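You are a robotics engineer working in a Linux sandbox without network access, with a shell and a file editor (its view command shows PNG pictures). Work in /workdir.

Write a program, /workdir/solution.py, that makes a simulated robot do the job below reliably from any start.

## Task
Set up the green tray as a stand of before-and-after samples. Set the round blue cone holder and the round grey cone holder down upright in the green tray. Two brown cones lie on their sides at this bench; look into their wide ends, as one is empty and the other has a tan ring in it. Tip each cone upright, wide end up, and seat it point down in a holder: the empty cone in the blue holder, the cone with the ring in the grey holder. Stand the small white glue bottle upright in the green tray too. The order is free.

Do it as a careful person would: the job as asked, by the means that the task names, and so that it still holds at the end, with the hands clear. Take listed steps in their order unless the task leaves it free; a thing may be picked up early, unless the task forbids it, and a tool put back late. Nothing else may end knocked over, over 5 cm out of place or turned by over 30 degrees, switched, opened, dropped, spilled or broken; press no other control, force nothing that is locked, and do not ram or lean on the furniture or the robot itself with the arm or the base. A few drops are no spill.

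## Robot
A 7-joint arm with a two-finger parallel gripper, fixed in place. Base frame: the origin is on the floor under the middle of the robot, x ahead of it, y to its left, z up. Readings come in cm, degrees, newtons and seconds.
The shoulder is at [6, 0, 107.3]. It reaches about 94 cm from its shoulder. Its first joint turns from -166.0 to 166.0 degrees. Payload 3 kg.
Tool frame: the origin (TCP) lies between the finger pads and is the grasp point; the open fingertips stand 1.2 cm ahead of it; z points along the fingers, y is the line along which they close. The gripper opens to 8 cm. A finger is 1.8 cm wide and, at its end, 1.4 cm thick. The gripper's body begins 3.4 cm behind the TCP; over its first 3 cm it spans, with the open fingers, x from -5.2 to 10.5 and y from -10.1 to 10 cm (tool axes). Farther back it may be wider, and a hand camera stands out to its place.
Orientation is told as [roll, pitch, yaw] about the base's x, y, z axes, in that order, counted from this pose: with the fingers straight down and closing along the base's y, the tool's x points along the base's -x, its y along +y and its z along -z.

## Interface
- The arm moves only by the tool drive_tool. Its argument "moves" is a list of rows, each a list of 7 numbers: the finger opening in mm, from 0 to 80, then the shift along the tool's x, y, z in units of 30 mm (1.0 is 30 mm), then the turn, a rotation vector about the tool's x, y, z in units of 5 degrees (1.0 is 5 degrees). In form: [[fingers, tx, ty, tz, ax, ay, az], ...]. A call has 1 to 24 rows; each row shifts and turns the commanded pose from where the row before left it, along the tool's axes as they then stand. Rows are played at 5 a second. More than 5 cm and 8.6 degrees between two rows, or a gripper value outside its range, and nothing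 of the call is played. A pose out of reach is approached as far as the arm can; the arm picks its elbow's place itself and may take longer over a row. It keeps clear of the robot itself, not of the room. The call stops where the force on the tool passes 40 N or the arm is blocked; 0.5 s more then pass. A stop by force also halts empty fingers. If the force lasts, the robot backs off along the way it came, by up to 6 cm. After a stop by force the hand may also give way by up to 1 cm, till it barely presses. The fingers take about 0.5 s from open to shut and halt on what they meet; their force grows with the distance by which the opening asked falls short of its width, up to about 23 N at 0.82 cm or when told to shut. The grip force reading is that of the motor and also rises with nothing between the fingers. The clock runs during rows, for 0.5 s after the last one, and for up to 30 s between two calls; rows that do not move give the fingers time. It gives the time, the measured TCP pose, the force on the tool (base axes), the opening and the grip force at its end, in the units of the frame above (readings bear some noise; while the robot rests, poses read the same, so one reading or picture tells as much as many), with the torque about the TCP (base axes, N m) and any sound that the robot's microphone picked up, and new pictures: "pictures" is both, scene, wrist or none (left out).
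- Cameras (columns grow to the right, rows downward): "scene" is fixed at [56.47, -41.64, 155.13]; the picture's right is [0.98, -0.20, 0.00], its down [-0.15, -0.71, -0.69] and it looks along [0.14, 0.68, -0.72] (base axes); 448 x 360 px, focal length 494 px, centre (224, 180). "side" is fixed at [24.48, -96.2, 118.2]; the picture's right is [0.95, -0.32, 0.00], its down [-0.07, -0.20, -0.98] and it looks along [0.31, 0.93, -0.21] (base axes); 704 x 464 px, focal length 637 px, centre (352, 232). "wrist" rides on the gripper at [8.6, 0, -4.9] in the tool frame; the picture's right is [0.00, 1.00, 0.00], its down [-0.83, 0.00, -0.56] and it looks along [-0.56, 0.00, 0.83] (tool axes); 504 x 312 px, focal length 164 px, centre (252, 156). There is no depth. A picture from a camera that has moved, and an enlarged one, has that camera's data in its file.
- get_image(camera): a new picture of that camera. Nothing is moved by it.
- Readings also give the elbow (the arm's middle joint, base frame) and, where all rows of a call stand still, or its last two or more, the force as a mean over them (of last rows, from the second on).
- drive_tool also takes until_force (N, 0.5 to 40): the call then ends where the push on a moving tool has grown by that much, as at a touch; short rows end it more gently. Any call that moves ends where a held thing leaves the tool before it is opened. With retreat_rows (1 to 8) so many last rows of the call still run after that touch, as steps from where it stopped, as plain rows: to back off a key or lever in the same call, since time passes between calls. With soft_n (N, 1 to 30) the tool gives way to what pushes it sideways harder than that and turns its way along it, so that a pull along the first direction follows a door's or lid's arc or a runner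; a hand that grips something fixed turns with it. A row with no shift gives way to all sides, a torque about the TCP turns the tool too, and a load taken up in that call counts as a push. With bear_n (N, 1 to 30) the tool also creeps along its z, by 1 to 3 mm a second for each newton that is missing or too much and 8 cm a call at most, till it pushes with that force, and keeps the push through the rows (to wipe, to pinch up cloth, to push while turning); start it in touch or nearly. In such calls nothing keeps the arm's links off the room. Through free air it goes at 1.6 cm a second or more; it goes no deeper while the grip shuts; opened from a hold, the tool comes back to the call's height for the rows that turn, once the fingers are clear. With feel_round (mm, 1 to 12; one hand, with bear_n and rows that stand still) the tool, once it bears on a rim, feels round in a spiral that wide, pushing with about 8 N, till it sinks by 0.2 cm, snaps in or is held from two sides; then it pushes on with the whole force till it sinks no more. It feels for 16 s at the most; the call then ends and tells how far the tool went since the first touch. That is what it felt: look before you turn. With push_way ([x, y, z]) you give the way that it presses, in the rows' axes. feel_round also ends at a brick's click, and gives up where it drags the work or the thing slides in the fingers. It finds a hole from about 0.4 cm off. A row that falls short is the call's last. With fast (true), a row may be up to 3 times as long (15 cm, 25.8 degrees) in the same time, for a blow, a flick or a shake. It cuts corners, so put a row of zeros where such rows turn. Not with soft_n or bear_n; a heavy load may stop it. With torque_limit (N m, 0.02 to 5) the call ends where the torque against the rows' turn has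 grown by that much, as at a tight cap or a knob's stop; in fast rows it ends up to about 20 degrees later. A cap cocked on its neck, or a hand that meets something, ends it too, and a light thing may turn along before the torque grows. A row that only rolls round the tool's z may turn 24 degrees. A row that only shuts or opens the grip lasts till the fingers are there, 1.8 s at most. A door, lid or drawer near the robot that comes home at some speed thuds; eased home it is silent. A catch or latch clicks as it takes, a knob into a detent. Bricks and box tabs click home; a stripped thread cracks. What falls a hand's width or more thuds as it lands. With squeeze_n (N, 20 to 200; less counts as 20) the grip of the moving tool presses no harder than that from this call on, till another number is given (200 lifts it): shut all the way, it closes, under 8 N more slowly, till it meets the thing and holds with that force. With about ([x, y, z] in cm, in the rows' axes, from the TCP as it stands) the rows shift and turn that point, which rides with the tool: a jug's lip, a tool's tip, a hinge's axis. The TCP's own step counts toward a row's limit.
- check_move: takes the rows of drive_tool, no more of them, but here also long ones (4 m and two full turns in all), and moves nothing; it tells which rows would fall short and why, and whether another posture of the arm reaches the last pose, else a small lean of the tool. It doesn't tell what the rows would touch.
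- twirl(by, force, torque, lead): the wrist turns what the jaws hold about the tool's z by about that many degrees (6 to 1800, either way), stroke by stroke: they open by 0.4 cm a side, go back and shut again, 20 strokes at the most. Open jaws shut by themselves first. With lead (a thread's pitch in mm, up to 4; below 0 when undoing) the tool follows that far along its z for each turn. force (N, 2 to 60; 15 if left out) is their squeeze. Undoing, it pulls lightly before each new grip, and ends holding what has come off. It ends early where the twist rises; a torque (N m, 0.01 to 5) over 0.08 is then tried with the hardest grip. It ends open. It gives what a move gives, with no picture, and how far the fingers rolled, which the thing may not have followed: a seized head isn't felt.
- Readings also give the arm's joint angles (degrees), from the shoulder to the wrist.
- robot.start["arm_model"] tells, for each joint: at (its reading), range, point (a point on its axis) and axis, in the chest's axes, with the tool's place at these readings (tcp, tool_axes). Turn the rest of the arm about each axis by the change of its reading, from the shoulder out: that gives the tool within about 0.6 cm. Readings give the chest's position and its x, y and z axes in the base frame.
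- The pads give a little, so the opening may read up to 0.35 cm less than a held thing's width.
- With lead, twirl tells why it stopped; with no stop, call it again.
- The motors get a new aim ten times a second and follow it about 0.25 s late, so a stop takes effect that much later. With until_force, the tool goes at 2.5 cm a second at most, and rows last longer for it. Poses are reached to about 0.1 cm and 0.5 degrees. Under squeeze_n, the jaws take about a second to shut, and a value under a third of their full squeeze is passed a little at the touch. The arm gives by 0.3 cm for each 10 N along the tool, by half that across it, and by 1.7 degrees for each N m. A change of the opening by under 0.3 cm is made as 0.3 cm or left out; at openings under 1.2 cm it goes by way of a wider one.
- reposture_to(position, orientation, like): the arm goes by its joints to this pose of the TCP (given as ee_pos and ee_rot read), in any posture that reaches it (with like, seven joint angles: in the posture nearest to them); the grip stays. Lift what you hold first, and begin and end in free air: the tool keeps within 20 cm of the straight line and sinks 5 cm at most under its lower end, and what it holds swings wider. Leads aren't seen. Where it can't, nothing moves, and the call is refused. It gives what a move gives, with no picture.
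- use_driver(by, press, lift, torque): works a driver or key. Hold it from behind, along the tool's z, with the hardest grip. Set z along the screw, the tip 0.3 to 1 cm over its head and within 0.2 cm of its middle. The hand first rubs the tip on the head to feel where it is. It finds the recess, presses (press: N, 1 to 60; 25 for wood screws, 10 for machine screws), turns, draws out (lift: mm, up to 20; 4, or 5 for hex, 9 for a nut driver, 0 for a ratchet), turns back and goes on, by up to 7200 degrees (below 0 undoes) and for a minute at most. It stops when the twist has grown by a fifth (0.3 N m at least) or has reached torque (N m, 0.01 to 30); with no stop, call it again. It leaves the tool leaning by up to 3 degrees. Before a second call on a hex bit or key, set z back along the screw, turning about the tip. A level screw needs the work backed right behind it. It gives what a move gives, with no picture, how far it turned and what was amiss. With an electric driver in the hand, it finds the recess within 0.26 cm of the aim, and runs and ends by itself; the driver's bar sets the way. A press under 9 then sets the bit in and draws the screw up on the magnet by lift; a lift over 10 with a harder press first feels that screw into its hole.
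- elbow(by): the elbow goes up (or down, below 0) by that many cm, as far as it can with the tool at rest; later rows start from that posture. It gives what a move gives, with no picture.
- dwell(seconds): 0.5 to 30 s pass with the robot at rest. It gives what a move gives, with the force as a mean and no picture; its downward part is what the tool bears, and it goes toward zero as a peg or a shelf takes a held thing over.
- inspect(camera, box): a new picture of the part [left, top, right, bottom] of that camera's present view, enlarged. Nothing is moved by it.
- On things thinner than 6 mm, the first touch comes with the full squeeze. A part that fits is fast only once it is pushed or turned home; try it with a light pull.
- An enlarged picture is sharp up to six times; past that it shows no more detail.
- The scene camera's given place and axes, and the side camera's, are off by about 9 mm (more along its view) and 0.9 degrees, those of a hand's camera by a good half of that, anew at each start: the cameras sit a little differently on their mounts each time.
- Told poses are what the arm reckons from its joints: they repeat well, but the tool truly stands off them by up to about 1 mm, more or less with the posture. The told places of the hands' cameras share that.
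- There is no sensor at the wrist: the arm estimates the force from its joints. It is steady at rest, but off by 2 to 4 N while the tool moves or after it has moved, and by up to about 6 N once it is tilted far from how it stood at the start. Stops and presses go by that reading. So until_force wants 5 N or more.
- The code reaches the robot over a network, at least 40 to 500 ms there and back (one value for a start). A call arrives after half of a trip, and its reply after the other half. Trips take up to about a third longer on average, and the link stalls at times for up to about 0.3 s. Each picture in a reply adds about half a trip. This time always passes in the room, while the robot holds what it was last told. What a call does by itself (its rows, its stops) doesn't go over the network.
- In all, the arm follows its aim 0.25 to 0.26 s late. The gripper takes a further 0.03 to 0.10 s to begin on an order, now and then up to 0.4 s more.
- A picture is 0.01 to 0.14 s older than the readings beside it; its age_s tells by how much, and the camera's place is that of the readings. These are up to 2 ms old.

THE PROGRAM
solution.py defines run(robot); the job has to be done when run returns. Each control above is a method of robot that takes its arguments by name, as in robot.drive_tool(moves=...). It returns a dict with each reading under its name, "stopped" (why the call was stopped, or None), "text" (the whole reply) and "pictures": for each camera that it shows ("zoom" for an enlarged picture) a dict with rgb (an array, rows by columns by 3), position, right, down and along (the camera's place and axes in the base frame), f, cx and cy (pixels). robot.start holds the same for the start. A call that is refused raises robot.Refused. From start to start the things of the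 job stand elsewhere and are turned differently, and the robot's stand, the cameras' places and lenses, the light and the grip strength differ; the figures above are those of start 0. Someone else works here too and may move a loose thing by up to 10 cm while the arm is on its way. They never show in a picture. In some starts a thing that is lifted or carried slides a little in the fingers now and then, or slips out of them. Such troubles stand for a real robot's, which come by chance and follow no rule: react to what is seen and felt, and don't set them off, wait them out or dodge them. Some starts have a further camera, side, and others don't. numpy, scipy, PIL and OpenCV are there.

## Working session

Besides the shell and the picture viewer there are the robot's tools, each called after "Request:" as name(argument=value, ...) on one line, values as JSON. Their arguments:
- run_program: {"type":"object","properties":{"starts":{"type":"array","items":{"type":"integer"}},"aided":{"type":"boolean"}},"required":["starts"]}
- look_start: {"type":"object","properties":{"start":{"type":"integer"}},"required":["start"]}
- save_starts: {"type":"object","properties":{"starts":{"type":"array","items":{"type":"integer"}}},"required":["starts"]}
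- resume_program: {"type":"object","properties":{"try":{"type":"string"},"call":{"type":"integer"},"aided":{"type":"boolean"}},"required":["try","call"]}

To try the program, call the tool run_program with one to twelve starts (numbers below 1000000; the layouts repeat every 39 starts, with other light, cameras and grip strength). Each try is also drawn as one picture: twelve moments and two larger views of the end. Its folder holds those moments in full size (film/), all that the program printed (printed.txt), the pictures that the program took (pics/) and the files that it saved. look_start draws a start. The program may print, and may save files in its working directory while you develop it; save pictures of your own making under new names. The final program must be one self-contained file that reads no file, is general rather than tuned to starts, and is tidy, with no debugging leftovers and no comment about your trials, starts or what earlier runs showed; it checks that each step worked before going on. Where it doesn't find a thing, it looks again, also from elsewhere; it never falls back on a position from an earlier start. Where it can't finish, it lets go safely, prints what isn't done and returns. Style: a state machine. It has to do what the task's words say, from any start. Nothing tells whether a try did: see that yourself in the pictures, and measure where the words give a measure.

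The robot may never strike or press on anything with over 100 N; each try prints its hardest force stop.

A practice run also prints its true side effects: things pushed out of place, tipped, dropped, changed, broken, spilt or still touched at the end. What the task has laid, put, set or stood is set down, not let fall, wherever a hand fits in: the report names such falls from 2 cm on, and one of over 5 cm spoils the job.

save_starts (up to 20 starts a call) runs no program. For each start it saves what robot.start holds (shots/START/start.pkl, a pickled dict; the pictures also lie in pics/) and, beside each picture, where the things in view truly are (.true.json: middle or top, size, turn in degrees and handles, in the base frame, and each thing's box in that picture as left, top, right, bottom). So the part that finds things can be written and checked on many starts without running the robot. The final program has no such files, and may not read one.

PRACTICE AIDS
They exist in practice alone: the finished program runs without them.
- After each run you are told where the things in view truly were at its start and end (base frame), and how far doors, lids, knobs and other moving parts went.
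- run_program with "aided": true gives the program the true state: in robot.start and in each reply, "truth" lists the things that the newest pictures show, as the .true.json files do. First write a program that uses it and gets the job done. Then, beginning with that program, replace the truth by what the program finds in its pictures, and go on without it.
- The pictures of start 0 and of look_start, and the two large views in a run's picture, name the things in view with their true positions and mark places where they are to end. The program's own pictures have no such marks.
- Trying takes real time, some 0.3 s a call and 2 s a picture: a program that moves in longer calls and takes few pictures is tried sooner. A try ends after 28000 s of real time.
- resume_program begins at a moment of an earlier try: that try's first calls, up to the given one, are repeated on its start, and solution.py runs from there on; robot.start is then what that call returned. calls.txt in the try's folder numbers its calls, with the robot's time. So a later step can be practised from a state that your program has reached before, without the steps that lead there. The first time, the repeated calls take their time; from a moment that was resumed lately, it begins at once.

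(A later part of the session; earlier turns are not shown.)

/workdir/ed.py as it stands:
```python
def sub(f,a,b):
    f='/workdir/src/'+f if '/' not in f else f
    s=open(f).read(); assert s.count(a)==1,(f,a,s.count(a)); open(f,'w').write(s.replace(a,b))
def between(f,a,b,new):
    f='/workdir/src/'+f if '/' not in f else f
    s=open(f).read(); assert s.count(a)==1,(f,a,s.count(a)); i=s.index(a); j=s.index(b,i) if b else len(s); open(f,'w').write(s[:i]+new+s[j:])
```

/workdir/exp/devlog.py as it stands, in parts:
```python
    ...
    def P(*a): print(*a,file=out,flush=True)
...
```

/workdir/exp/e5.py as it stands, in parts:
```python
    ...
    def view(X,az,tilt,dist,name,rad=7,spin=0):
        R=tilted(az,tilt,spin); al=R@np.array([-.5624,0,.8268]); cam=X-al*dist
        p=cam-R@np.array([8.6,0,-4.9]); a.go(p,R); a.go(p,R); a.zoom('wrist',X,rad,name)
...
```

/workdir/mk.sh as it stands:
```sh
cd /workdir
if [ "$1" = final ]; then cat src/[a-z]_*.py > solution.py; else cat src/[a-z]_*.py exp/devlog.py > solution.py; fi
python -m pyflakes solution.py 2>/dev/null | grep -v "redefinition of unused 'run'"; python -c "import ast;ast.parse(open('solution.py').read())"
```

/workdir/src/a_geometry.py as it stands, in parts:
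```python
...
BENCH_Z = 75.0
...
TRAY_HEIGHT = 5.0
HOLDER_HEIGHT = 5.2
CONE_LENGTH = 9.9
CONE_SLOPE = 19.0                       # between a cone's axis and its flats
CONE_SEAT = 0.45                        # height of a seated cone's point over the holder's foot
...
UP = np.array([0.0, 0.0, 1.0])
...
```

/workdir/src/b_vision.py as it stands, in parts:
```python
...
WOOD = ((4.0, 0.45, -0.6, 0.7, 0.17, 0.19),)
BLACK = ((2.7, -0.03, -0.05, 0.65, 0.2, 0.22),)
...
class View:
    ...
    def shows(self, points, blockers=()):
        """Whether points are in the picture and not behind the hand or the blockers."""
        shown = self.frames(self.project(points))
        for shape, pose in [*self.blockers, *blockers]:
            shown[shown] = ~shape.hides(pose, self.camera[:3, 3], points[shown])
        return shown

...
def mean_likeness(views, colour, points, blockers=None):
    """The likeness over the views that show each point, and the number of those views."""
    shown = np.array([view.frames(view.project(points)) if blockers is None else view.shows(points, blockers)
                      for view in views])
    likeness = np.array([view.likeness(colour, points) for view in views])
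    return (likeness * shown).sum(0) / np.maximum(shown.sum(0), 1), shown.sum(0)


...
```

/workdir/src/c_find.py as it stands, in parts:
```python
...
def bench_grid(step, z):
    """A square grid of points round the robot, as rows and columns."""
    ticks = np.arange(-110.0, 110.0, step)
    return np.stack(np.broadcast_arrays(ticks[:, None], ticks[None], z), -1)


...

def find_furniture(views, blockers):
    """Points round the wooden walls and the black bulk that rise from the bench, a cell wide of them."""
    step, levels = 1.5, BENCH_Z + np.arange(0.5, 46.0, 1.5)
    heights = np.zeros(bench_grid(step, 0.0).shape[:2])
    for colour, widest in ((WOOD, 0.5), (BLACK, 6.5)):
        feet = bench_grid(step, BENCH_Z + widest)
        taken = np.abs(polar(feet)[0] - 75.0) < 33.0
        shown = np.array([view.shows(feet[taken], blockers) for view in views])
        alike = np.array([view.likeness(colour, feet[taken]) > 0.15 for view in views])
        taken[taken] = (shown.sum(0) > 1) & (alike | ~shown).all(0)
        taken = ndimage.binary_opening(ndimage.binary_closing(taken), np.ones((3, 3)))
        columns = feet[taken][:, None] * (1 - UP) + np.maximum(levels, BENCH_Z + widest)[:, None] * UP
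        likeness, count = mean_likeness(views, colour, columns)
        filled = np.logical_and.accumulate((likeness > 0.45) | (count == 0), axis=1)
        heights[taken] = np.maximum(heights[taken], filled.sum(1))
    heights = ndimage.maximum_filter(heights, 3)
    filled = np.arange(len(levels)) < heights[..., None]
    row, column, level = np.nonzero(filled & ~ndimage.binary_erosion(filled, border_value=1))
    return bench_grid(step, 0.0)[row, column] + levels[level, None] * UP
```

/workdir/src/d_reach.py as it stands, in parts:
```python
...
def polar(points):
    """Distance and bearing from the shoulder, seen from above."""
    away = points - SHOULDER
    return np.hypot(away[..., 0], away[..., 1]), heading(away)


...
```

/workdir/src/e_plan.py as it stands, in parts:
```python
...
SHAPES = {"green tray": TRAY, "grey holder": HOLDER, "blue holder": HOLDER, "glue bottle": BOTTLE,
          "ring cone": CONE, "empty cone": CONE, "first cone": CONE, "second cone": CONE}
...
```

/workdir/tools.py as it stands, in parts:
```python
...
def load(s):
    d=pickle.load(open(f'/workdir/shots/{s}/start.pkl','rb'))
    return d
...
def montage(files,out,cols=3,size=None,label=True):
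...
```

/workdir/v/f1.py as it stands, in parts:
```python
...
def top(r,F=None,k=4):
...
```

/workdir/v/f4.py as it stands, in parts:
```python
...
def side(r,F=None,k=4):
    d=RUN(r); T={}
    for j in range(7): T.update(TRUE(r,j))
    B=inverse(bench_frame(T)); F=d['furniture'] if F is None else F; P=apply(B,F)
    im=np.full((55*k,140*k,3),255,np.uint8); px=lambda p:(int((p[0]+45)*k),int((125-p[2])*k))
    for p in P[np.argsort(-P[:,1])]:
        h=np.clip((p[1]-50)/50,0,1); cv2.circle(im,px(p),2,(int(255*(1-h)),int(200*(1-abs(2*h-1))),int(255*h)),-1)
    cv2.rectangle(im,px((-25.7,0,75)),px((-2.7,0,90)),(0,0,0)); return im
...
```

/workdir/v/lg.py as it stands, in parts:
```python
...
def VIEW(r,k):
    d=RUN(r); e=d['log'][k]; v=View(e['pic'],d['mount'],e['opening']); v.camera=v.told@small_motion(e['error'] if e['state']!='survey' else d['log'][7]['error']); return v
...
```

```bash
cd /workdir; cat src/f_arm.py src/g_eyes.py
```

```text
# ---------------------------------------------------------------- the arm

FELL_SHORT = "the arm fell short"


class Arm:
    """Moves the tool along lists of poses and keeps the latest readings."""
    ROWS = 24

    def __init__(self, robot):
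        self.robot = robot
        self.ordered = FULL_OPENING
        self.note(robot.start)

    def note(self, reply):
        roll, pitch, yaw = reply["ee_rot"]
        self.pose = (shift(*reply["ee_pos"]) @ turn("z", yaw) @ turn("y", pitch) @ turn("x", roll)
                     @ FINGERS_DOWN)
        self.opening, self.joints = reply["opening"], reply["joint angles"]
        self.roll = self.joints[6] + self.joints[4] * np.cos(np.radians(self.joints[5]))
        return reply["stopped"]

    def rows(self, way):
        steps = inverse(np.vstack([self.pose[None], way[:-1]])) @ way
        turns = Rotation.from_matrix(steps[:, :3, :3]).as_rotvec(degrees=True)
        return np.column_stack([np.full(len(way), 10 * self.ordered), steps[:, :3, 3] / 3, turns / 5]).tolist()

    def is_at(self, goal, distance=0.5, angle=2.0):
        return bool(np.all(np.less(difference(self.pose, goal), (distance, angle))))

    def follow(self, way, **options):
        """Drive through the poses and come to rest. Tells why the arm stopped early, if it did."""
        way = np.vstack([way, way[-1:], way[-1:]])
        while len(way):
            way = np.vstack([straight(self.pose, way[0], 4.0)[:-1], way])
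            stopped = self.note(self.robot.drive_tool(moves=self.rows(way[:self.ROWS]), **options))
            if stopped:
                return stopped
            if not self.is_at(way[:self.ROWS][-1], 3.0, 12.0):
                return FELL_SHORT
            way = way[self.ROWS:]
        return None

    def move_to(self, goal, step=1.5, **options):
        return self.follow(np.vstack([straight(self.pose, goal, step)[:-1], goal[None]]), **options)

    def reaches(self, way):
        """Whether the arm can follow the poses, going by their first stretch and by a sample of them all."""
        parts = [way[:self.ROWS]]
        if len(way) > self.ROWS:
            parts.append(way[np.linspace(0, len(way) - 1, self.ROWS).astype(int)])
        try:
            return all("every row is in reach" in self.robot.check_move(moves=self.rows(part))["text"]
                       for part in parts)
        except self.robot.Refused:
            return False

    def travel(self, goal, points, *load):
        """Go to a pose by a route that keeps clear of the points. Tells whether the arm got there.
        If a joint comes to its end on the way, the arm goes back the way it came."""
        if self.is_at(goal):
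            return True
        start, way = self.pose, next(filter(self.reaches, routes(self.pose, self.roll, goal, points, *load)[:8]), None)
        if way is None:
            return False
        stopped = self.follow(way)
        if stopped == FELL_SHORT:
            got_to = np.argmin([np.dot(difference(self.pose, pose), [1.0, 0.3]) for pose in way])
            self.follow(np.vstack([way[:got_to][::-1], start[None]]))
        return not stopped and self.is_at(goal, 1.0, 4.0)

    def is_twisted(self):
        """Whether the upper arm or the wrist has rolled over, which leaves the joints little room."""
        return abs(self.joints[2]) > 100.0 or (abs(self.joints[4]) > 100.0 and self.joints[5] < 10.0)

    def untwist(self, goal):
        """Go to a pose by the joints, and take the plain posture there. This needs free air all round."""
        plain = [polar(goal[:3, 3])[1], 20.0, 0.0, 95.0, 0.0, 65.0, Postures(goal[None]).roll[0]]
        angles = Rotation.from_matrix((goal @ inverse(FINGERS_DOWN))[:3, :3]).as_euler("xyz", degrees=True)
        self.note(self.robot.reposture_to(position=goal[:3, 3].tolist(), orientation=angles.tolist(),
                                          like=np.array(plain).tolist()))

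    def set_fingers(self, opening):
        self.ordered = opening
        self.note(self.robot.drive_tool(moves=self.rows(np.array([self.pose] * 3))))


# ---------------------------------------------------------------- the hand camera

Sight = Enum("Sight", "SAME MOVED HIDDEN GONE")
CONVINCING = {TRAY: 0.5, HOLDER: 0.58, CONE: 0.66, BOTTLE: 0.55}    # outline support that counts as found
LOOKALIKE_TURNS = {TRAY: [0.0], HOLDER: [0.0, 20.0, -20.0], CONE: [0.0], BOTTLE: [0.0, 36.0, -36.0, 72.0, -72.0]}
MIDDLE_PART = np.array([0.18, 0.083, 0.82, 0.724])                  # of the picture, clear of the fingers


def tiles_round(point, reach):
    tiles = bench_grid(6.0, BENCH_Z).reshape(-1, 3)
    return tiles[(np.linalg.norm((tiles - point)[:, :2], axis=1) < reach) & (np.abs(polar(tiles)[0] - 72) < 31)]


class Eyes:
    """Takes the hand camera's pictures and keeps the scene in step with them."""

    def __init__(self, robot, arm, scene):
        self.robot, self.arm, self.scene = robot, arm, scene
        self.mount = inverse(arm.pose) @ View(robot.start["pictures"]["wrist"]).told
        self.error = np.zeros(6)        # of the camera's told place on the hand
        self.hunches = {}               # where each thing seemed to be in the last search for it

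    def look(self, enlarged=False):
        pictures = [self.robot.get_image(camera="wrist")["pictures"]["wrist"]]
        if enlarged:
            part = (MIDDLE_PART * np.tile(pictures[0]["rgb"].shape[1::-1], 2)).round().astype(int).tolist()
            pictures.append(self.robot.inspect(camera="wrist", box=part)["pictures"]["zoom"])
        views = [View(picture, self.mount, self.arm.opening) for picture in pictures]
        for view in views:
            view.camera = view.told @ small_motion(self.error)
        return views

    def calibrate(self, views, spans):
        self.error, poses = calibrate(views, self.scene.things(), self.error, spans)
        self.scene.poses.update(zip(list(self.scene.poses), poses))

    def find(self, name, views, tiles, doubt=0.0, toppled=False):
        """Search the tiles for a thing, and note its pose if it is there beyond the doubt."""
        shape, others = SHAPES[name], self.scene.things(name)
        sharp = sum(view.frames(view.project(tiles)) & (view.scale(tiles) > 2.4) for view in views)
        fits = [fit for rests in [AS_FOUND[shape]] + toppled * [TOPPLED[shape]] for fit in
                search(shape, COLOURS[name], rests, views, tiles[sharp >= len(views) / 3.5], self.scene.floor, others)]
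        fits.sort(key=lambda fit: -fit.support)
        self.hunches[name] = [fit.pose[:3, 3] for fit in fits if fit.support > 0.3]
        if fits and toppled and len(views) > 1:
            leaning = refine(shape, fits[0].pose, views, others, ASKEW, spans=(1.5, 1.0, 0.5, 0.25))
            if fits[0].support + 0.15 < leaning.support < 2.5 * fits[0].support:
                fits[0] = leaning
        if not fits or fits[0].support < CONVINCING[shape] + doubt:
            return False
        self.scene.poses[name] = fits[0].pose
        return True

    def track(self, name, views, closely=False):
        """Check that a thing is where it was. If it is looked at closely, its pose is measured
        anew, and it is searched for round there if need be."""
        scene, shape = self.scene, SHAPES[name]
        pose, middle, others = scene.poses[name], scene.middle(name), scene.things(name)
        if min(np.linalg.norm(view.camera[:3, 3] - middle) for view in views) > 40.0:
            return Sight.HIDDEN
        unmoved = refine(shape, pose, views, others, IN_PLACE, spans=(0.35, 0.25))
        if unmoved.share < (0.25 if closely or shape is TRAY else 0.6):
            return Sight.HIDDEN
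        if not closely and self.support(name, unmoved, views) > CONVINCING[shape] - 0.25:
            return Sight.SAME
        freedom = IN_SEAT if shape is CONE and lean(pose) < 30 else ON_BENCH
        fits = [refine(shape, start, views, others, freedom) for start in pose @ turn("z", LOOKALIKE_TURNS[shape])]
        best = max(fits + [replace(unmoved, support=unmoved.support - 0.03)], key=lambda fit: fit.support)
        if self.support(name, best, views) > CONVINCING[shape] - 0.1:
            scene.poses[name] = best.pose if closely else pose
        elif shape is TRAY or not closely or not self.find(name, views, tiles_round(middle, 14.0), doubt=0.08):
            return Sight.GONE
        if not closely and np.linalg.norm(apply(best.pose, shape.middle[None])[0] - middle) > 1.5:
            return Sight.GONE
        return Sight.MOVED if np.linalg.norm(scene.middle(name) - middle) > 1.0 else Sight.SAME

    def support(self, name, fit, views):
        share = colour_share(SHAPES[name], COLOURS[name], fit.pose, views, self.scene.things(name))
        return fit.support * min(1.0, 0.4 + 2.0 * share)

    def grip_now(self, name, grip, views):
        """The grip as the pictures show it, if the thing has slid in the fingers."""
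        shape, tool, others = SHAPES[name], views[0].tool, self.scene.things(name)
        unmoved, slid = 0.0, []
        for spin in turn("z", LOOKALIKE_TURNS[shape]):
            start = tool @ inverse(grip) @ spin
            unmoved = max(unmoved, refine(shape, start, views, others, 0.1 * IN_FINGERS[shape], tool, (0.35, 0.25)).support)
            fit = refine(shape, start, views, others, IN_FINGERS[shape], tool, (1.2, 0.7, 0.35, 0.2))
            slid.append(replace(fit, pose=fit.pose @ inverse(spin)))
        fit = max(slid, key=lambda fit: fit.support)
        return inverse(fit.pose) @ tool if fit.support > max(CONVINCING[shape] - 0.1, unmoved + 0.1) else grip

    def ring_evidence(self, name, views):
        """How light and how little red a cone's mouth is, or None if it doesn't show.
        It is above zero for the tan ring and below zero for the dark brown inside."""
        view, pose = views[0], self.scene.poses[name]
        mouth = apply(pose, oval(2.1, CONE_LENGTH - 0.2))
        shown = view.shows(mouth, self.scene.things(name))
        if shown.mean() < 0.7 or unit(view.camera[:3, 3] - mouth.mean(0)) @ pose[:3, 2] < 0.5:
            return None
        brightness, redness, _ = np.median(view.colours[view.cells(view.project(mouth[shown]))], axis=0)
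        return brightness - 2.0 * redness - 2.5
```

```bash
cd /workdir; cat src/h_job.py; cat exp/devlog.py; cat v/lg.py v/p1.py v/f4.py v/show.sh v/ev.sh
```

```text
# ---------------------------------------------------------------- the state machine

State = Enum("State", "SURVEY IDENTIFY PLAN APPROACH GRASP CARRY PLACE SEARCH REVIEW LEAVE DONE")
LOOKING_HEIGHT = BENCH_Z + 32.0
LAST_LOOK = 5.0                         # how far before a grip the hand stops to look again
UNTOLD_CONES = ("first cone", "second cone")
MOST_STEPS, MOST_TRIES = 150, 8


def station(radius, bearing, spin=0.0, back=0.0):
    """A tool pose high over the bench. With no spin the camera looks away from the robot."""
    return from_polar(radius, bearing, LOOKING_HEIGHT) @ turn("z", bearing + spin) @ shift(x=-back) @ FINGERS_DOWN


class Job:
    """Each state is a method that does one step and returns the next state."""

    def __init__(self, robot):
        self.robot, self.arm, self.scene = robot, Arm(robot), Scene()
        self.eyes = Eyes(robot, self.arm, self.scene)
        self.move = None                # the move under way
        self.holding = False
        self.adjustments = 0            # made to the move under way
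        self.lost = {}                  # things to look for, and where they were last
        self.tries = Counter()
        self.reviewed = False
        self.stations, self.surveyed = [], []

    def run(self):
        state = State.SURVEY
        for _ in range(MOST_STEPS):
            try:
                state = getattr(self, state.name.lower())()
            except self.robot.Refused as refusal:
                print(f"The robot refused a call: {refusal}")
                state = State.CARRY if self.holding else State.PLAN if self.scene.poses else State.LEAVE
            if state is State.LEAVE:
                break
        self.leave()

    # ---- looking

    def go(self, goal):
        """Travel with an empty hand. A twisted arm is first set right in the free air over the tray."""
        arm, points = self.arm, self.scene.points()
        if not arm.is_twisted() and arm.travel(goal, points):
            return True
        if not arm.is_twisted() or "green tray" not in self.scene.poses:
            return False
        over_tray = self.tray_stations([0.0])[0]
        arm.travel(over_tray, points)
        arm.untwist(over_tray)
        return arm.travel(goal, points)

    def look_from(self, poses, enlarged=False):
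        """Pictures from each of the poses that the arm can get to."""
        views = []
        for pose in poses:
            if self.go(pose):
                views += self.eyes.look(enlarged)
        return views

    def look_at(self, point, direction):
        for pose in viewpoints(point, direction, self.eyes.mount, self.scene.points())[:4]:
            views = self.look_from([pose])
            if views:
                return views
        return []

    def tray_stations(self, spins):
        return [station(*polar(self.scene.middle("green tray")), spin, 3.5) for spin in spins]

    def find_tray(self):
        """Place the tray roughly, then look at it from three sides. Returns those pictures."""
        start = self.robot.start["pictures"]
        sweep_round = (self.look_from([station(52.0, bearing)]) for bearing in (0, 45, 90, -45, -90))
        for views in itertools.chain([[View(start["scene"])]], sweep_round):
            looks, tray = [], rough_tray(views) if views else None
            for spin in (90.0, 0.0, -90.0):
                if tray is not None:
                    self.scene.poses["green tray"] = tray
                    looks += self.look_from(self.tray_stations([spin]))
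                    tray = rough_tray(looks) if looks else None
            if tray is not None:
                self.scene.poses["green tray"] = tray
                return looks
        self.scene.poses.pop("green tray", None)
        return []

    def survey(self):
        """Find the tray, the camera's true place on the hand, the loose things and the furniture."""
        scene, eyes = self.scene, self.eyes
        views = self.find_tray()
        if not views:
            return State.LEAVE
        eyes.calibrate(views, (2.0, 1.2, 0.6, 0.3))
        bearing = polar(scene.middle("green tray"))[1]

        def bare_bench(side):
            points = from_polar(*grid(np.arange(55.0, 90.0, 2.0), bearing + side * np.arange(15.0, 40.0)), BENCH_Z)
            return mean_likeness(views, WHITE, points[:, :3, 3])[0].mean()

        side = max((-1, 1), key=bare_bench)
        self.stations = [station(62.0, bearing + side * offset) for offset in (19.0, 38.0, 55.0, -19.0, -38.0)]
        views += self.look_from(self.stations[:2], enlarged=True)
        missing = [name for name in ("blue holder", *UNTOLD_CONES, "grey holder", "glue bottle")
                   if not eyes.find(name, views, tiles_round(SHOULDER, np.inf), doubt=0.12)]
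        eyes.calibrate(views, (0.5, 0.3, 0.2))
        scene.furniture = find_furniture(views, scene.things())
        for name in missing:
            self.look_for(name, eyes.hunches[name][:3])
        scene.bench = np.vstack([apply(pose, shape.corners[shape.corners[:, 2] == 0])[:, :2]
                                 for shape, pose in scene.things()])
        self.surveyed = views
        return State.IDENTIFY

    def identify(self):
        """Look into the cones' wide ends to tell the one with the ring from the empty one."""
        scene, evidence, moved = self.scene, {}, False
        for name in [name for name in UNTOLD_CONES if name in scene.poses]:
            for aside in (0.0, 40.0, -40.0):
                pose = scene.poses[name]
                mouth = apply(pose, CONE_LENGTH * UP[None])[0]
                views = self.look_at(mouth, turn("z", aside)[:3, :3] @ pose[:3, 2] + 0.5 * UP)
                sight = self.eyes.track(name, views, closely=True) if views else Sight.HIDDEN
                self.surveyed += views
                moved |= sight in (Sight.MOVED, Sight.GONE)
                if sight is Sight.GONE and not self.look_for(name, [scene.middle(name)]):
                    break
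                lightness = self.eyes.ring_evidence(name, views) if sight in (Sight.SAME, Sight.MOVED) else None
                if lightness is not None:
                    evidence[name] = lightness
                    break
        if not moved:
            self.eyes.calibrate(self.surveyed, (0.3, 0.2))
        threshold = np.mean(list(evidence.values())) if len(evidence) == 2 else 0.0
        for name, lightness in evidence.items():
            scene.poses["ring cone" if lightness > threshold else "empty cone"] = scene.poses.pop(name)
        return State.PLAN

    def look_for(self, name, points):
        """Look round each of some points from several sides, and then over the whole bench."""
        scene, eyes = self.scene, self.eyes
        if name == "green tray":
            views = self.look_from(self.tray_stations((0.0, -90.0)))
            tray = rough_tray(views) if views else None
            if tray is not None:
                scene.poses[name] = refine(TRAY, tray, views, scene.things(name), spans=(2.0, 1.0, 0.3)).pose
            return tray is not None
        scene.poses.pop(name, None)
        for point in points:
            (radius, bearing), views = polar(point), []
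            for spins in ((0.0, -80.0), (80.0, 160.0)):
                views += self.look_from(shift(z=-7.0) @ station(min(radius, 74.0), bearing, spin, 6.0) for spin in spins)
                if views and eyes.find(name, views, tiles_round(point, 20.0), toppled=True):
                    return True
        views = self.look_from(self.tray_stations([0.0]))
        for stations in (self.stations[:2], self.stations[2:]):
            views += self.look_from(stations, enlarged=True)
            if views and eyes.find(name, views, tiles_round(SHOULDER, np.inf), doubt=0.05, toppled=True):
                return True
        return False

    def check_scene(self, views, *closely):
        """Compare the pictures with the scene. Notes what is lost, and tells whether anything changed."""
        changed = False
        for name in sorted(self.scene.poses, key=lambda name: (name not in closely, name not in SEATS)):
            if not (self.holding and name == self.move.name or self.scene.is_covered(name)):
                sight = self.eyes.track(name, views, name in closely)
                changed |= sight in (Sight.MOVED, Sight.GONE)
                if sight is Sight.GONE:
                    self.lost[name] = self.scene.middle(name)
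        return changed

    def search(self):
        name = next(iter(self.lost))
        if not self.look_for(name, [self.lost.pop(name)]):
            print(f"The {name} is not to be found.")
        return State.PLAN

    # ---- moving things

    def plan(self):
        if self.lost:
            return State.SEARCH
        self.move = Planner(self.scene, [name for name in JOBS if self.tries[name] >= MOST_TRIES]).next_move()
        if self.move is None:
            return State.LEAVE if self.reviewed else State.REVIEW
        self.tries[self.move.name] += 1
        self.reviewed, self.adjustments = False, 0
        return State.APPROACH

    def approach(self):
        """Hover in front of the thing and make sure of its place."""
        pick = self.move.origin @ self.move.grip
        if not self.go(pick @ shift(z=-HOVER)):
            self.scene.failures.append(pick)
            return State.PLAN
        return State.GRASP if self.aim() else State.PLAN

    def aim(self):
        """Look at the thing that is to be gripped and correct the move. Tells whether it still holds."""
        move = self.move
        if self.check_scene(self.eyes.look(), move.name):
            return False
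        pose, grip = self.scene.poses[move.name], move.grip
        if SHAPES[move.name] is not CONE and lean(pose) < 10:
            grip = inverse(pose) @ shift(*(pose - move.origin)[:3, 3]) @ move.origin @ move.grip
        self.move = replace(move, origin=pose, grip=grip, goal=move.goal @ move.grip @ inverse(grip))
        return True

    def grasp(self):
        """Come in along the fingers, look once more, and grip."""
        arm = self.arm
        pick = self.move.origin @ self.move.grip
        blocked = arm.move_to(pick @ shift(z=-LAST_LOOK), 2.0)
        if not blocked and not self.aim():
            arm.move_to(pick @ shift(z=-HOVER), 2.0)
            return State.PLAN
        pick = self.move.origin @ self.move.grip
        blocked = blocked or arm.move_to(pick @ shift(z=-LAST_LOOK + 0.5)) or arm.move_to(pick, until_force=14.0)
        if not blocked and arm.is_at(pick, 0.35, 3.0):
            arm.set_fingers(0.0)
            self.holding = self.has_hold()
            if self.holding:
                arm.move_to(shift(z=LIFT) @ pick, 0.5)
                return State.CARRY
        self.scene.failures.append(pick)
        return self.let_go()

    def has_hold(self):
        least, most = GRIP_WIDTHS[SHAPES[self.move.name]]
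        return least < self.arm.opening < most

    def carry(self):
        """Check the thing in the fingers and the place for it, and bring it over that place."""
        arm, scene, name = self.arm, self.scene, self.move.name
        if not self.has_hold():
            return self.dropped()
        views = self.eyes.look()
        self.move = replace(self.move, grip=self.eyes.grip_now(name, self.move.grip, views))
        scene.poses[name] = arm.pose @ inverse(self.move.grip)
        near_goal = arm.is_at(self.move.over_goal, 5.0, 40.0)
        self.check_scene(views, *([SEATS[name]] if near_goal and name in SEATS and SEATS[name] in scene.poses else []))
        self.adjustments += 1
        if self.adjustments > 8:
            return State.PLACE
        if self.move.final and (SEATS.get(name) in self.lost or "green tray" in self.lost):
            self.move = replace(self.move, goal=self.move.origin, final=False)
        for move in set_downs(scene, self.move)[:6]:
            self.move = move
            if arm.is_at(move.over_goal, 1.2, 6.0):
                arm.move_to(move.over_goal, 0.5)
                return State.PLACE
            before = arm.pose
            if arm.travel(move.over_goal, scene.points(name), SHAPES[name], inverse(move.grip)):
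                return State.CARRY
            if not self.has_hold():
                return self.dropped()
            scene.failures.append(move.goal @ move.grip)
            if not arm.is_at(before):
                return State.CARRY
        return State.PLACE

    def place(self):
        """Lower the thing till it bears on what is under it, and let go."""
        arm, shape = self.arm, SHAPES[self.move.name]
        held = inverse(self.move.grip)
        rest_z = self.move.goal[2, 3]
        if not arm.is_at(self.move.over_goal, 1.5, 8.0):
            rest_z = (arm.pose @ held)[2, 3] - shape.lowest(arm.pose @ held) + BENCH_Z
        for force in (6.0, 9.0):
            height = (arm.pose @ held)[2, 3] - rest_z
            arm.move_to(shift(z=-height - 2.2) @ arm.pose, 1.0, until_force=force)
            if not self.has_hold():
                return self.dropped()
            if (arm.pose @ held)[2, 3] - rest_z < 0.4:
                break
        pose, goal, name = arm.pose @ held, self.move.goal, self.move.name
        if difference(pose, self.move.origin)[0] < 2.0:
            self.scene.failures.append(arm.pose)
        seated = name in SEATS and self.move.final and difference(pose, goal)[0] < 2.0
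        self.scene.poses[name] = goal if seated else self.scene.at_rest(name, pose)
        return self.let_go()

    def let_go(self):
        """Open the fingers, back off and see where the thing is."""
        self.arm.set_fingers(FULL_OPENING)
        self.holding = False
        self.arm.move_to(self.arm.pose @ shift(z=-HOVER), 2.0)
        self.check_scene(self.eyes.look(), self.move.name)
        return State.PLAN

    def dropped(self):
        """The thing has left the fingers: rise clear of it and look for it."""
        arm, name = self.arm, self.move.name
        print(f"The {name} slipped out of the fingers.")
        self.lost[name] = arm.pose[:3, 3]
        self.holding = False
        arm.move_to(shift(z=max(BENCH_Z + 18.0 - arm.pose[2, 3], 2.0)) @ arm.pose)
        arm.set_fingers(FULL_OPENING)
        self.scene.poses.pop(name)
        return State.PLAN

    # ---- ending

    def review(self):
        """Look over the tray from two sides to see that all stands as it should."""
        self.reviewed = True
        views = self.look_from(self.tray_stations((0.0, -90.0)))
        if views:
            self.check_scene(views, *self.scene.poses)
        return State.PLAN

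    def leave(self):
        if self.holding:
            self.place()
        if self.arm.pose[2, 3] < BENCH_Z + 20.0:
            self.arm.move_to(shift(z=BENCH_Z + 22.0 - self.arm.pose[2, 3]) @ self.arm.pose)
        undone = [name for name in JOBS if "green tray" not in self.scene.poses or not self.scene.is_done(name)]
        print("Not in place: " + ", ".join(undone) if undone else "The stand of samples is set up.")


def run(robot):
    Job(robot).run()


# ======== development wrapper (not part of the final program)
def run(robot):
    import pickle, time, traceback
    np.set_printoptions(suppress=True,precision=2,linewidth=200)
    out=open('dev.txt','w'); LOG=[]; last={}
    def P(*a): print(*a,file=out,flush=True)
    def tp(T):
        o={}
        for t in T or []:
            n=t['name']
            if n=='green packing tray':
                c=t.get('top',t.get('centre')); o['green tray']=np.array([c[0],c[1],77.5]),t
            if n in('blue cone holder','grey cone holder'):
                c=np.array(t.get('top',t.get('centre'))); hs=[h for h in T if h['name']=='cone holder']
                h=min(hs,key=lambda h:np.linalg.norm(h['centre']-c)) if hs else None
                if h and np.linalg.norm(h['centre']-c)<3: o[n[:4]+' holder']=np.array(h['centre']),h
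            if n=='glue bottle': o[n]=np.array(t['centre']),t
            if n in('brown cone','finished cone') and t['centre'][2]>70: o['empty cone' if n[0]=='b' else 'ring cone']=np.array(t['centre']),t
        return o
    class R:
        Refused=robot.Refused; start=robot.start
        def __getattr__(s,k):
            def f(**kw):
                o=getattr(robot,k)(**kw)
                if k in('get_image','inspect'):
                    last['truth']=tp(o.get('truth')); LOG.append(dict(pic=list(o['pictures'].values())[0],truth=o.get('truth'),state=last.get('state'),opening=job.arm.opening,error=job.eyes.error,poses=dict(job.scene.poses),move=job.move and dict(vars(job.move))))
                elif k=='check_move':
                    if 'every row' not in o['text']: P('      check:',o['text'].split('truth')[0][:260].replace('\n',' '))
                else:
                    last['o']=o
                    if o['stopped'] and 'as was asked' not in o['stopped']: P('      STOP',o['stopped'][:200],o['ft_force'])
                    elif o['stopped']: P('      touch z=%.2f'%o['ee_pos'][2],o['ft_force'])
                return o
            return f
    def desc(T):
        r,a=polar(T[:3,3]); z=T[:3,2]
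        return 'r%.1f a%.0f z%.1f tilt%.0f to%.0f'%(r,a,T[2,3],np.degrees(np.arccos(min(1,-z[2]))),wrap(heading(z)-a))
    def off(name):
        t=last.get('truth',{}).get(name)
        if t is None or name not in job.scene.poses: return ''
        p=job.scene.poses[name]; sh=SHAPES[name]; c=apply(p,np.array([[0,0,sh.middle[2]]]))[0]
        per={TRAY:180,HOLDER:60,BOTTLE:180,CONE:60}[sh]
        return '%s err %s yaw %.0f tilt %.0f/%s'%(name[:5],c-t[0],(heading(p[:3,0])-t[1].get('yaw',0)+per/2)%per-per/2,lean(p),t[1].get('tilt'))
    job=Job(R())
    def wrapstate(n):
        g=getattr(job,n)
        def f():
            last['state']=n; t=time.process_time(); s=g(); o=last.get('o',robot.start); m=job.move
            x=''
            if n=='plan' and m: x='%s final=%d | %s | %s'%(m.name,m.final,desc(m.origin@m.grip),desc(m.goal@m.grip))
            if n in('approach','carry','place') and m: x=off(m.name)+' op %.2f q %s'%(job.arm.opening,np.round(o['joint angles']).astype(int))
            if n=='grasp': x='op %.2f'%job.arm.opening
            if n in('survey','identify','review','search'): x='%s %s\n      '%(job.eyes.error,len(job.scene.furniture))+'\n      '.join('%s %s %s'%(k,job.scene.middle(k),off(k)) for k in job.scene.poses)
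            P('%-8s -> %-8s t=%.0f cpu=%.1f pic=%d %s'%(n,s and s.name,o['time_s'],time.process_time()-t,len(LOG),x)); return s
        setattr(job,n,f)
    for n in 'survey identify plan approach grasp carry place search review leave'.split(): wrapstate(n)
    def spy(obj,n,fmt):
        g=getattr(obj,n)
        def f(*a,**k):
            r=g(*a,**k); x=fmt(r,*a,**k)
            if x: P('     ',x)
            return r
        setattr(obj,n,f)
    spy(job.eyes,'track',lambda r,name,v,closely=False: r.name not in('SAME','HIDDEN') or (closely and r.name!='SAME') and 1 and '' if False else ('track %s %s %s'%(name,r.name,off(name)) if r.name in('MOVED','GONE') or (closely and r.name=='HIDDEN') else ''))
    spy(job.eyes,'find',lambda r,name,*a,**k: '' if r and last['state']=='survey' else 'find %s %s %s'%(name,r,off(name) if r else ''))
    spy(job.eyes,'grip_now',lambda r,name,g,v: '' if r is g else 'slid %.2f %.1f'%difference(inverse(r),inverse(g)))
    spy(job.eyes,'ring_evidence',lambda r,name,v: 'ring %s %s'%(name,r))
    spy(job.arm,'untwist',lambda r,g: 'UNTWIST %s'%np.round(job.arm.joints))
    spy(job.arm,'travel',lambda r,g,*a: '' if r else 'travel FAILED %s from %s'%(desc(g),desc(job.arm.pose)))
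    try: job.run()
    except Exception: P(traceback.format_exc()); raise
    finally: pickle.dump(dict(start=robot.start,log=LOG,furniture=job.scene.furniture),open('data.pkl','wb'))
import sys; sys.path.insert(0,'/workdir')
from data import *
from functools import lru_cache
@lru_cache(4)
def RUN(r):
    d=L('/workdir/runs/%s_start%s/data.pkl'%tuple(r.split(':')))
    d['mount']=inverse(Arm(type('R',(),dict(start=d['start']))).pose)@View(d['start']['pictures']['wrist']).told
    return d
def VIEW(r,k):
    d=RUN(r); e=d['log'][k]; v=View(e['pic'],d['mount'],e['opening']); v.camera=v.told@small_motion(e['error'] if e['state']!='survey' else d['log'][7]['error']); return v
def TRUE(r,k): return {NAMES[n]:p for n,(sh,p) in true_poses([t for t in RUN(r)['log'][k]['truth'] if t.get('centre',t.get('top',[0,0,0]))[2]>74]).items()}
def edges_im(v,shape,pose,others=(),k=3,half=70,span=0.25):
    e=Edges(v,shape,pose,span,others); im=cv2.resize(v.rgb[:,:,::-1],None,fx=k,fy=k,interpolation=cv2.INTER_CUBIC)
    im=(255*(im/255.)**0.7).astype(np.uint8)
    P=v.project(apply(pose,e.points)); m=dot(P-e.pixels,e.normals) if len(P) else []
    for p,c,mm in zip(P,e.clear,m): cv2.circle(im,tuple(np.round((p+0.5)*k-0.5).astype(int)),2,(0,255,0) if c and abs(mm)<max(1,0.1*e.scale) else (0,0,255) if c else (255,0,0),-1)
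    c=(v.project(apply(pose,shape.middle[None])[0])*k).astype(int); h=half*k
    im=cv2.copyMakeBorder(im,h,h,h,h,0); c=np.clip(c,0,v.size*k)
    return im[c[1]:c[1]+2*h,c[0]:c[0]+2*h]
def fk(m,q):
    T=np.eye(4); pts=[]
    for a,p,ax,x in zip(m['at'],m['point'],m['axis'],q):
        p=np.array(p)+[0,0,107.3]; pts.append(apply(T,p[None])[0]); T=T@shift(*p)@twist(np.array(ax)*(x-a))@shift(*-p)
    E=shift(*(np.array(m['tcp'])+[0,0,107.3])); E[:3,:3]=np.array(m['tool_axes']).T
    return T@E,np.array(pts)
from lg import *
from t2 import desc
def scene_at(r,k):
    d=RUN(r); sc=Scene(); sc.poses=dict(d['log'][k]['poses']); sc.furniture=d['furniture']
    first=next(x for x in d['log'] if x['state']=='identify')['poses']
    sc.bench=np.vstack([apply(p,SHAPES[n].corners[SHAPES[n].corners[:,2]==0])[:,:2] for n,p in first.items()])
    return sc
def first_plan(r): return next(k for k,x in enumerate(RUN(r)['log']) if x['state']=='approach')
def play(sc,show=True):
    out=[]
    for k in range(10):
        pl=Planner(sc); m=pl.next_move()
        if m is None: break
        out.append(m.name.split()[0]+'*'*(not m.final))
        if show: print('  %-11s %d cost%6.1f | %s | %s | %s'%(m.name,m.final,pl.least_cost((0,)*len(pl.names)),desc(m.origin@m.grip),desc(m.goal@m.grip),(inverse(sc.poses['green tray'])@m.goal)[:2,3]),pl.struck)
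        sc.poses[m.name]=m.goal
        if all(sc.is_done(n) for n in JOBS): break
    return out,[n for n in JOBS if not sc.is_done(n)]
if __name__=='__main__':
    for r in sys.argv[1:]: print(r); print(play(scene_at(r,first_plan(r))))
from f1 import *
def side(r,F=None,k=4):
    d=RUN(r); T={}
    for j in range(7): T.update(TRUE(r,j))
    B=inverse(bench_frame(T)); F=d['furniture'] if F is None else F; P=apply(B,F)
    im=np.full((55*k,140*k,3),255,np.uint8); px=lambda p:(int((p[0]+45)*k),int((125-p[2])*k))
    for p in P[np.argsort(-P[:,1])]:
        h=np.clip((p[1]-50)/50,0,1); cv2.circle(im,px(p),2,(int(255*(1-h)),int(200*(1-abs(2*h-1))),int(255*h)),-1)
    cv2.rectangle(im,px((-25.7,0,75)),px((-2.7,0,90)),(0,0,0)); return im
if __name__=='__main__':
  ims=[]
  for r in ('018:10','018:27','018:7'): ims.append(np.vstack([top(r),side(r)]))
  for r,k in (('018:27',0),('018:27',1),('018:27',2)):
    F=RUN(r)['furniture']; v=VIEW(r,k); im=(255*(v.rgb[:,:,::-1]/255.)**0.6).astype(np.uint8)
    for u in v.project(F[F[:,2]>92]).astype(int):
        if abs(u).max()<2000: cv2.circle(im,tuple(u),0,(0,255,255),-1)
    ims.append(im)
  montage(ims,'/workdir/pics/m.png',3)
# compact view of a dev log
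grep -v -E "^(grasp    -> CARRY|approach -> GRASP|carry    -> CARRY|      touch|      find|      ring |      check)" $1 | sed -E 's/ q \[.*//; s/ cpu=[0-9.]+//; s/  +/ /g; s/ t=[0-9]+//; s/ op [0-9.]+$//' | cut -c1-${2:-130} | awk '/^(identify|review|search)/{i=1;print $1,$2,$3,$4;next} /^(plan|survey)/{i=0} !(i&&/^ (green|grey|blue|glue|ring|empty) [a-z]+ \[/)'
# notable events of a dev log
grep -E "STOP|FAILED|GONE|MOVED|UNTWIST|find .* (True|False)|grasp    -> PLAN|Traceback|Error|carry    -> PLAN" $1 | sed -E 's/ cpu=[0-9.]+//; s/  +/ /g' | cut -c1-${2:-140} | uniq -c | head -${3:-14}
```

```bash
cd /workdir; cat v/f1.py; cat data.py | head -60; python - <<'E'
import json,glob,collections
c=collections.Counter()
for f in glob.glob('shots/*/pics/*.true.json'):
    d=json.load(open(f))
    T=d if isinstance(d,list) else d.get('things',d)
    for t in T:
        c[(t['name'],str(t.get('size')))]+=1
for k,v in sorted(c.items()): print(k,v)
E
```

```text
from lg import *
def top(r,F=None,k=4):
    d=RUN(r); T={}
    for j in range(7): T.update(TRUE(r,j))
    B=inverse(bench_frame(T)); F=d['furniture'] if F is None else F; P=apply(B,F)
    im=np.full((75*k,140*k,3),255,np.uint8); px=lambda p:(int((p[0]+45)*k),int((110-p[1])*k))
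    for p in P[np.argsort(P[:,2])]:
        h=(p[2]-75)/45; cv2.circle(im,px(p),3,(int(255*(1-h)),int(200*(1-abs(2*h-1))),int(255*h)),-1)
    for a,b in [((70,50),(70,98)),((-45,98),(70,98)),((-2.7,55),(-2.7,94))]: cv2.line(im,px(a),px(b),(0,0,0),1)
    for n,p in T.items(): cv2.circle(im,px((B@p)[:3,3]),4,(0,140,0),1)
    cv2.putText(im,r,(5,15),0,0.5,(0,0,0),1); return im
if __name__=='__main__':
    ims=[top('013:%d'%s) for s in (0,1,5,9,10,12)]
    r='013:9'; F=RUN(r)['furniture']
    for k in (3,5):
        v=VIEW(r,k); im=v.rgb[:,:,::-1].copy()
        for u in v.project(F).astype(int):
            if abs(u).max()<2000: cv2.circle(im,tuple(u),0,(0,255,255),-1)
        ims.append(im)
    ims.append(cv2.resize(RUN(r)['start']['pictures']['scene']['rgb'][:,:,::-1],None,fx=.85,fy=.85))
    montage(ims,'/workdir/pics/m.png',3)
    T={}
    for j in range(7): T.update(TRUE(r,j))
    B=inverse(bench_frame(T)); print(apply(B,from_polar(71.5,-6,88.7)[None,:3,3]), apply(B,T['glue bottle'][None,:3,3]))
    print(apply(B@fk if 0 else B@from_polar(71.5,-6,88.7)@turn('z',-6+100)@turn('y',-32)@FINGERS_DOWN,np.array([[0,0,-29.],[0,0,-10]])))
from dev import *
import glob
np.set_printoptions(suppress=True,precision=2,linewidth=220)
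NAMES={'tray':'green tray','grey':'grey holder','blue':'blue holder','bottle':'glue bottle','finis':'ring cone','brown':'empty cone'}
def surveys():
    for f in sorted(glob.glob('/workdir/runs/00[79]_start*/data.pkl')):
        s=int(f.split('start')[1].split('/')[0]); d=L(f)
        T={}
        for t in d['start']['truth']+[t for v in d['views'] for t in v['truth']]:
            c=t.get('centre',t.get('top'))
            if c and c[2]>74: T.setdefault(t['name'],t)
        yield s,d,{NAMES[k]:p for k,(sh,p) in true_poses(list(T.values())).items()},T
def bench_frame(P):
    d=P['empty cone']; yaw=heading(d[:3,2])+15; yaw=0 if abs(yaw)<20 else -45
    c=apply(d,CONE.middle[None])[0]
    return shift(c[0],c[1],0)@turn('z',yaw)@shift(-45.2,-54.6,0)
('backpack strap', 'None') 75
('black backpack', '[23.0, 45.3, 15.0]') 51
('blue cone holder', '[3.6, 3.6]') 117
('brown cone', '[8.2, 7.1, 9.9]') 117
('cone holder', '[8.4, 8.0, 5.2]') 234
('drill cable', 'None') 6
('drill chuck', 'None') 15
('drill feed lever', 'None') 18
('drill quill', 'None') 12
('drill switch', 'None') 3
('finished cone', '[8.2, 7.1, 9.9]') 117
('glue bottle', '[3.4, 2.3, 10.8]') 117
('green packing tray', '[22.8, 27.8]') 117
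('green packing tray', '[25.0, 30.0, 5.0]') 84
('grey cone holder', '[3.6, 3.6]') 117
```

```bash
cd /workdir; export OMP_NUM_THREADS=1 OPENBLAS_NUM_THREADS=1; python - <<'E'
from ed import *
between('c_find.py','def find_furniture','    filled = np.arange(len(levels))','''def find_furniture(views, blockers):
    """Points round the wooden walls and the black bag that rise from the bench, a cell wide of them."""
    step, levels = 1.5, BENCH_Z + np.arange(0.5, 46.0, 1.5)
    heights = np.zeros(bench_grid(step, 0.0).shape[:2])
    for colour, widest, tallest, margin in ((WOOD, 0.5, 46.0, 3), (BLACK, 6.5, BAG_HEIGHT, 1)):
        feet = bench_grid(step, BENCH_Z + widest)
        taken = np.abs(polar(feet)[0] - 75.0) < 33.0
        shown = np.array([view.shows(feet[taken], blockers) for view in views])
        alike = np.array([view.likeness(colour, feet[taken]) > 0.15 for view in views])
        taken[taken] = (shown.sum(0) > 1) & (alike | ~shown).all(0)
        taken = ndimage.binary_opening(ndimage.binary_closing(taken), np.ones((3, 3)))
        columns = feet[taken][:, None] * (1 - UP) + np.maximum(levels, BENCH_Z + widest)[:, None] * UP
        likeness, count = mean_likeness(views, colour, columns)
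        filled = np.logical_and.accumulate((likeness > 0.45) | (count == 0), axis=1)
        cells = np.zeros_like(heights)
        cells[taken] = (filled & (levels <= BENCH_Z + tallest)).sum(1)
        heights = np.maximum(heights, ndimage.maximum_filter(cells, margin))
''')
sub('a_geometry.py','HOLDER_HEIGHT = 5.2\n','HOLDER_HEIGHT = 5.2\nBAG_HEIGHT = 16.0\n')
E
cat ed.py; tail -25 src/c_find.py; bash mk.sh; cat > v/f5.py <<'E'
from f4 import *
def refurn(r):
    d=RUN(r); n=next(k for k,x in enumerate(d['log']) if x['state']!='survey'); P=d['log'][n]['poses']
    return find_furniture([VIEW(r,k) for k in range(7)],[(SHAPES[a],p) for a,p in P.items()])
if __name__=='__main__':
    ims=[]
    for r in sys.argv[1:]:
        F=refurn(r); ims.append(np.vstack([top(r,F),side(r,F)]))
    montage(ims,'/workdir/pics/m.png',3)
E
cd v; python f5.py 018:10 018:27 018:7 018:4 018:24 018:33
```

```text
def sub(f,a,b):
    f='/workdir/src/'+f if '/' not in f else f
    s=open(f).read(); assert s.count(a)==1,(f,a,s.count(a)); open(f,'w').write(s.replace(a,b))
def between(f,a,b,new):
    f='/workdir/src/'+f if '/' not in f else f
    s=open(f).read(); assert s.count(a)==1,(f,a,s.count(a)); i=s.index(a); j=s.index(b,i) if b else len(s); open(f,'w').write(s[:i]+new+s[j:])
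        if fit.share > 0.5 and all(np.linalg.norm(middles[0] - other) > 4.0 for other in middles[1:]):
            distinct.append(fit)
    return distinct


def find_furniture(views, blockers):
    """Points round the wooden walls and the black bag that rise from the bench, a cell wide of them."""
    step, levels = 1.5, BENCH_Z + np.arange(0.5, 46.0, 1.5)
    heights = np.zeros(bench_grid(step, 0.0).shape[:2])
    for colour, widest, tallest, margin in ((WOOD, 0.5, 46.0, 3), (BLACK, 6.5, BAG_HEIGHT, 1)):
        feet = bench_grid(step, BENCH_Z + widest)
        taken = np.abs(polar(feet)[0] - 75.0) < 33.0
        shown = np.array([view.shows(feet[taken], blockers) for view in views])
        alike = np.array([view.likeness(colour, feet[taken]) > 0.15 for view in views])
        taken[taken] = (shown.sum(0) > 1) & (alike | ~shown).all(0)
        taken = ndimage.binary_opening(ndimage.binary_closing(taken), np.ones((3, 3)))
        columns = feet[taken][:, None] * (1 - UP) + np.maximum(levels, BENCH_Z + widest)[:, None] * UP
        likeness, count = mean_likeness(views, colour, columns)
        filled = np.logical_and.accumulate((likeness > 0.45) | (count == 0), axis=1)
        cells = np.zeros_like(heights)
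        cells[taken] = (filled & (levels <= BENCH_Z + tallest)).sum(1)
        heights = np.maximum(heights, ndimage.maximum_filter(cells, margin))
    filled = np.arange(len(levels)) < heights[..., None]
    row, column, level = np.nonzero(filled & ~ndimage.binary_erosion(filled, border_value=1))
    return bench_grid(step, 0.0)[row, column] + levels[level, None] * UP
```

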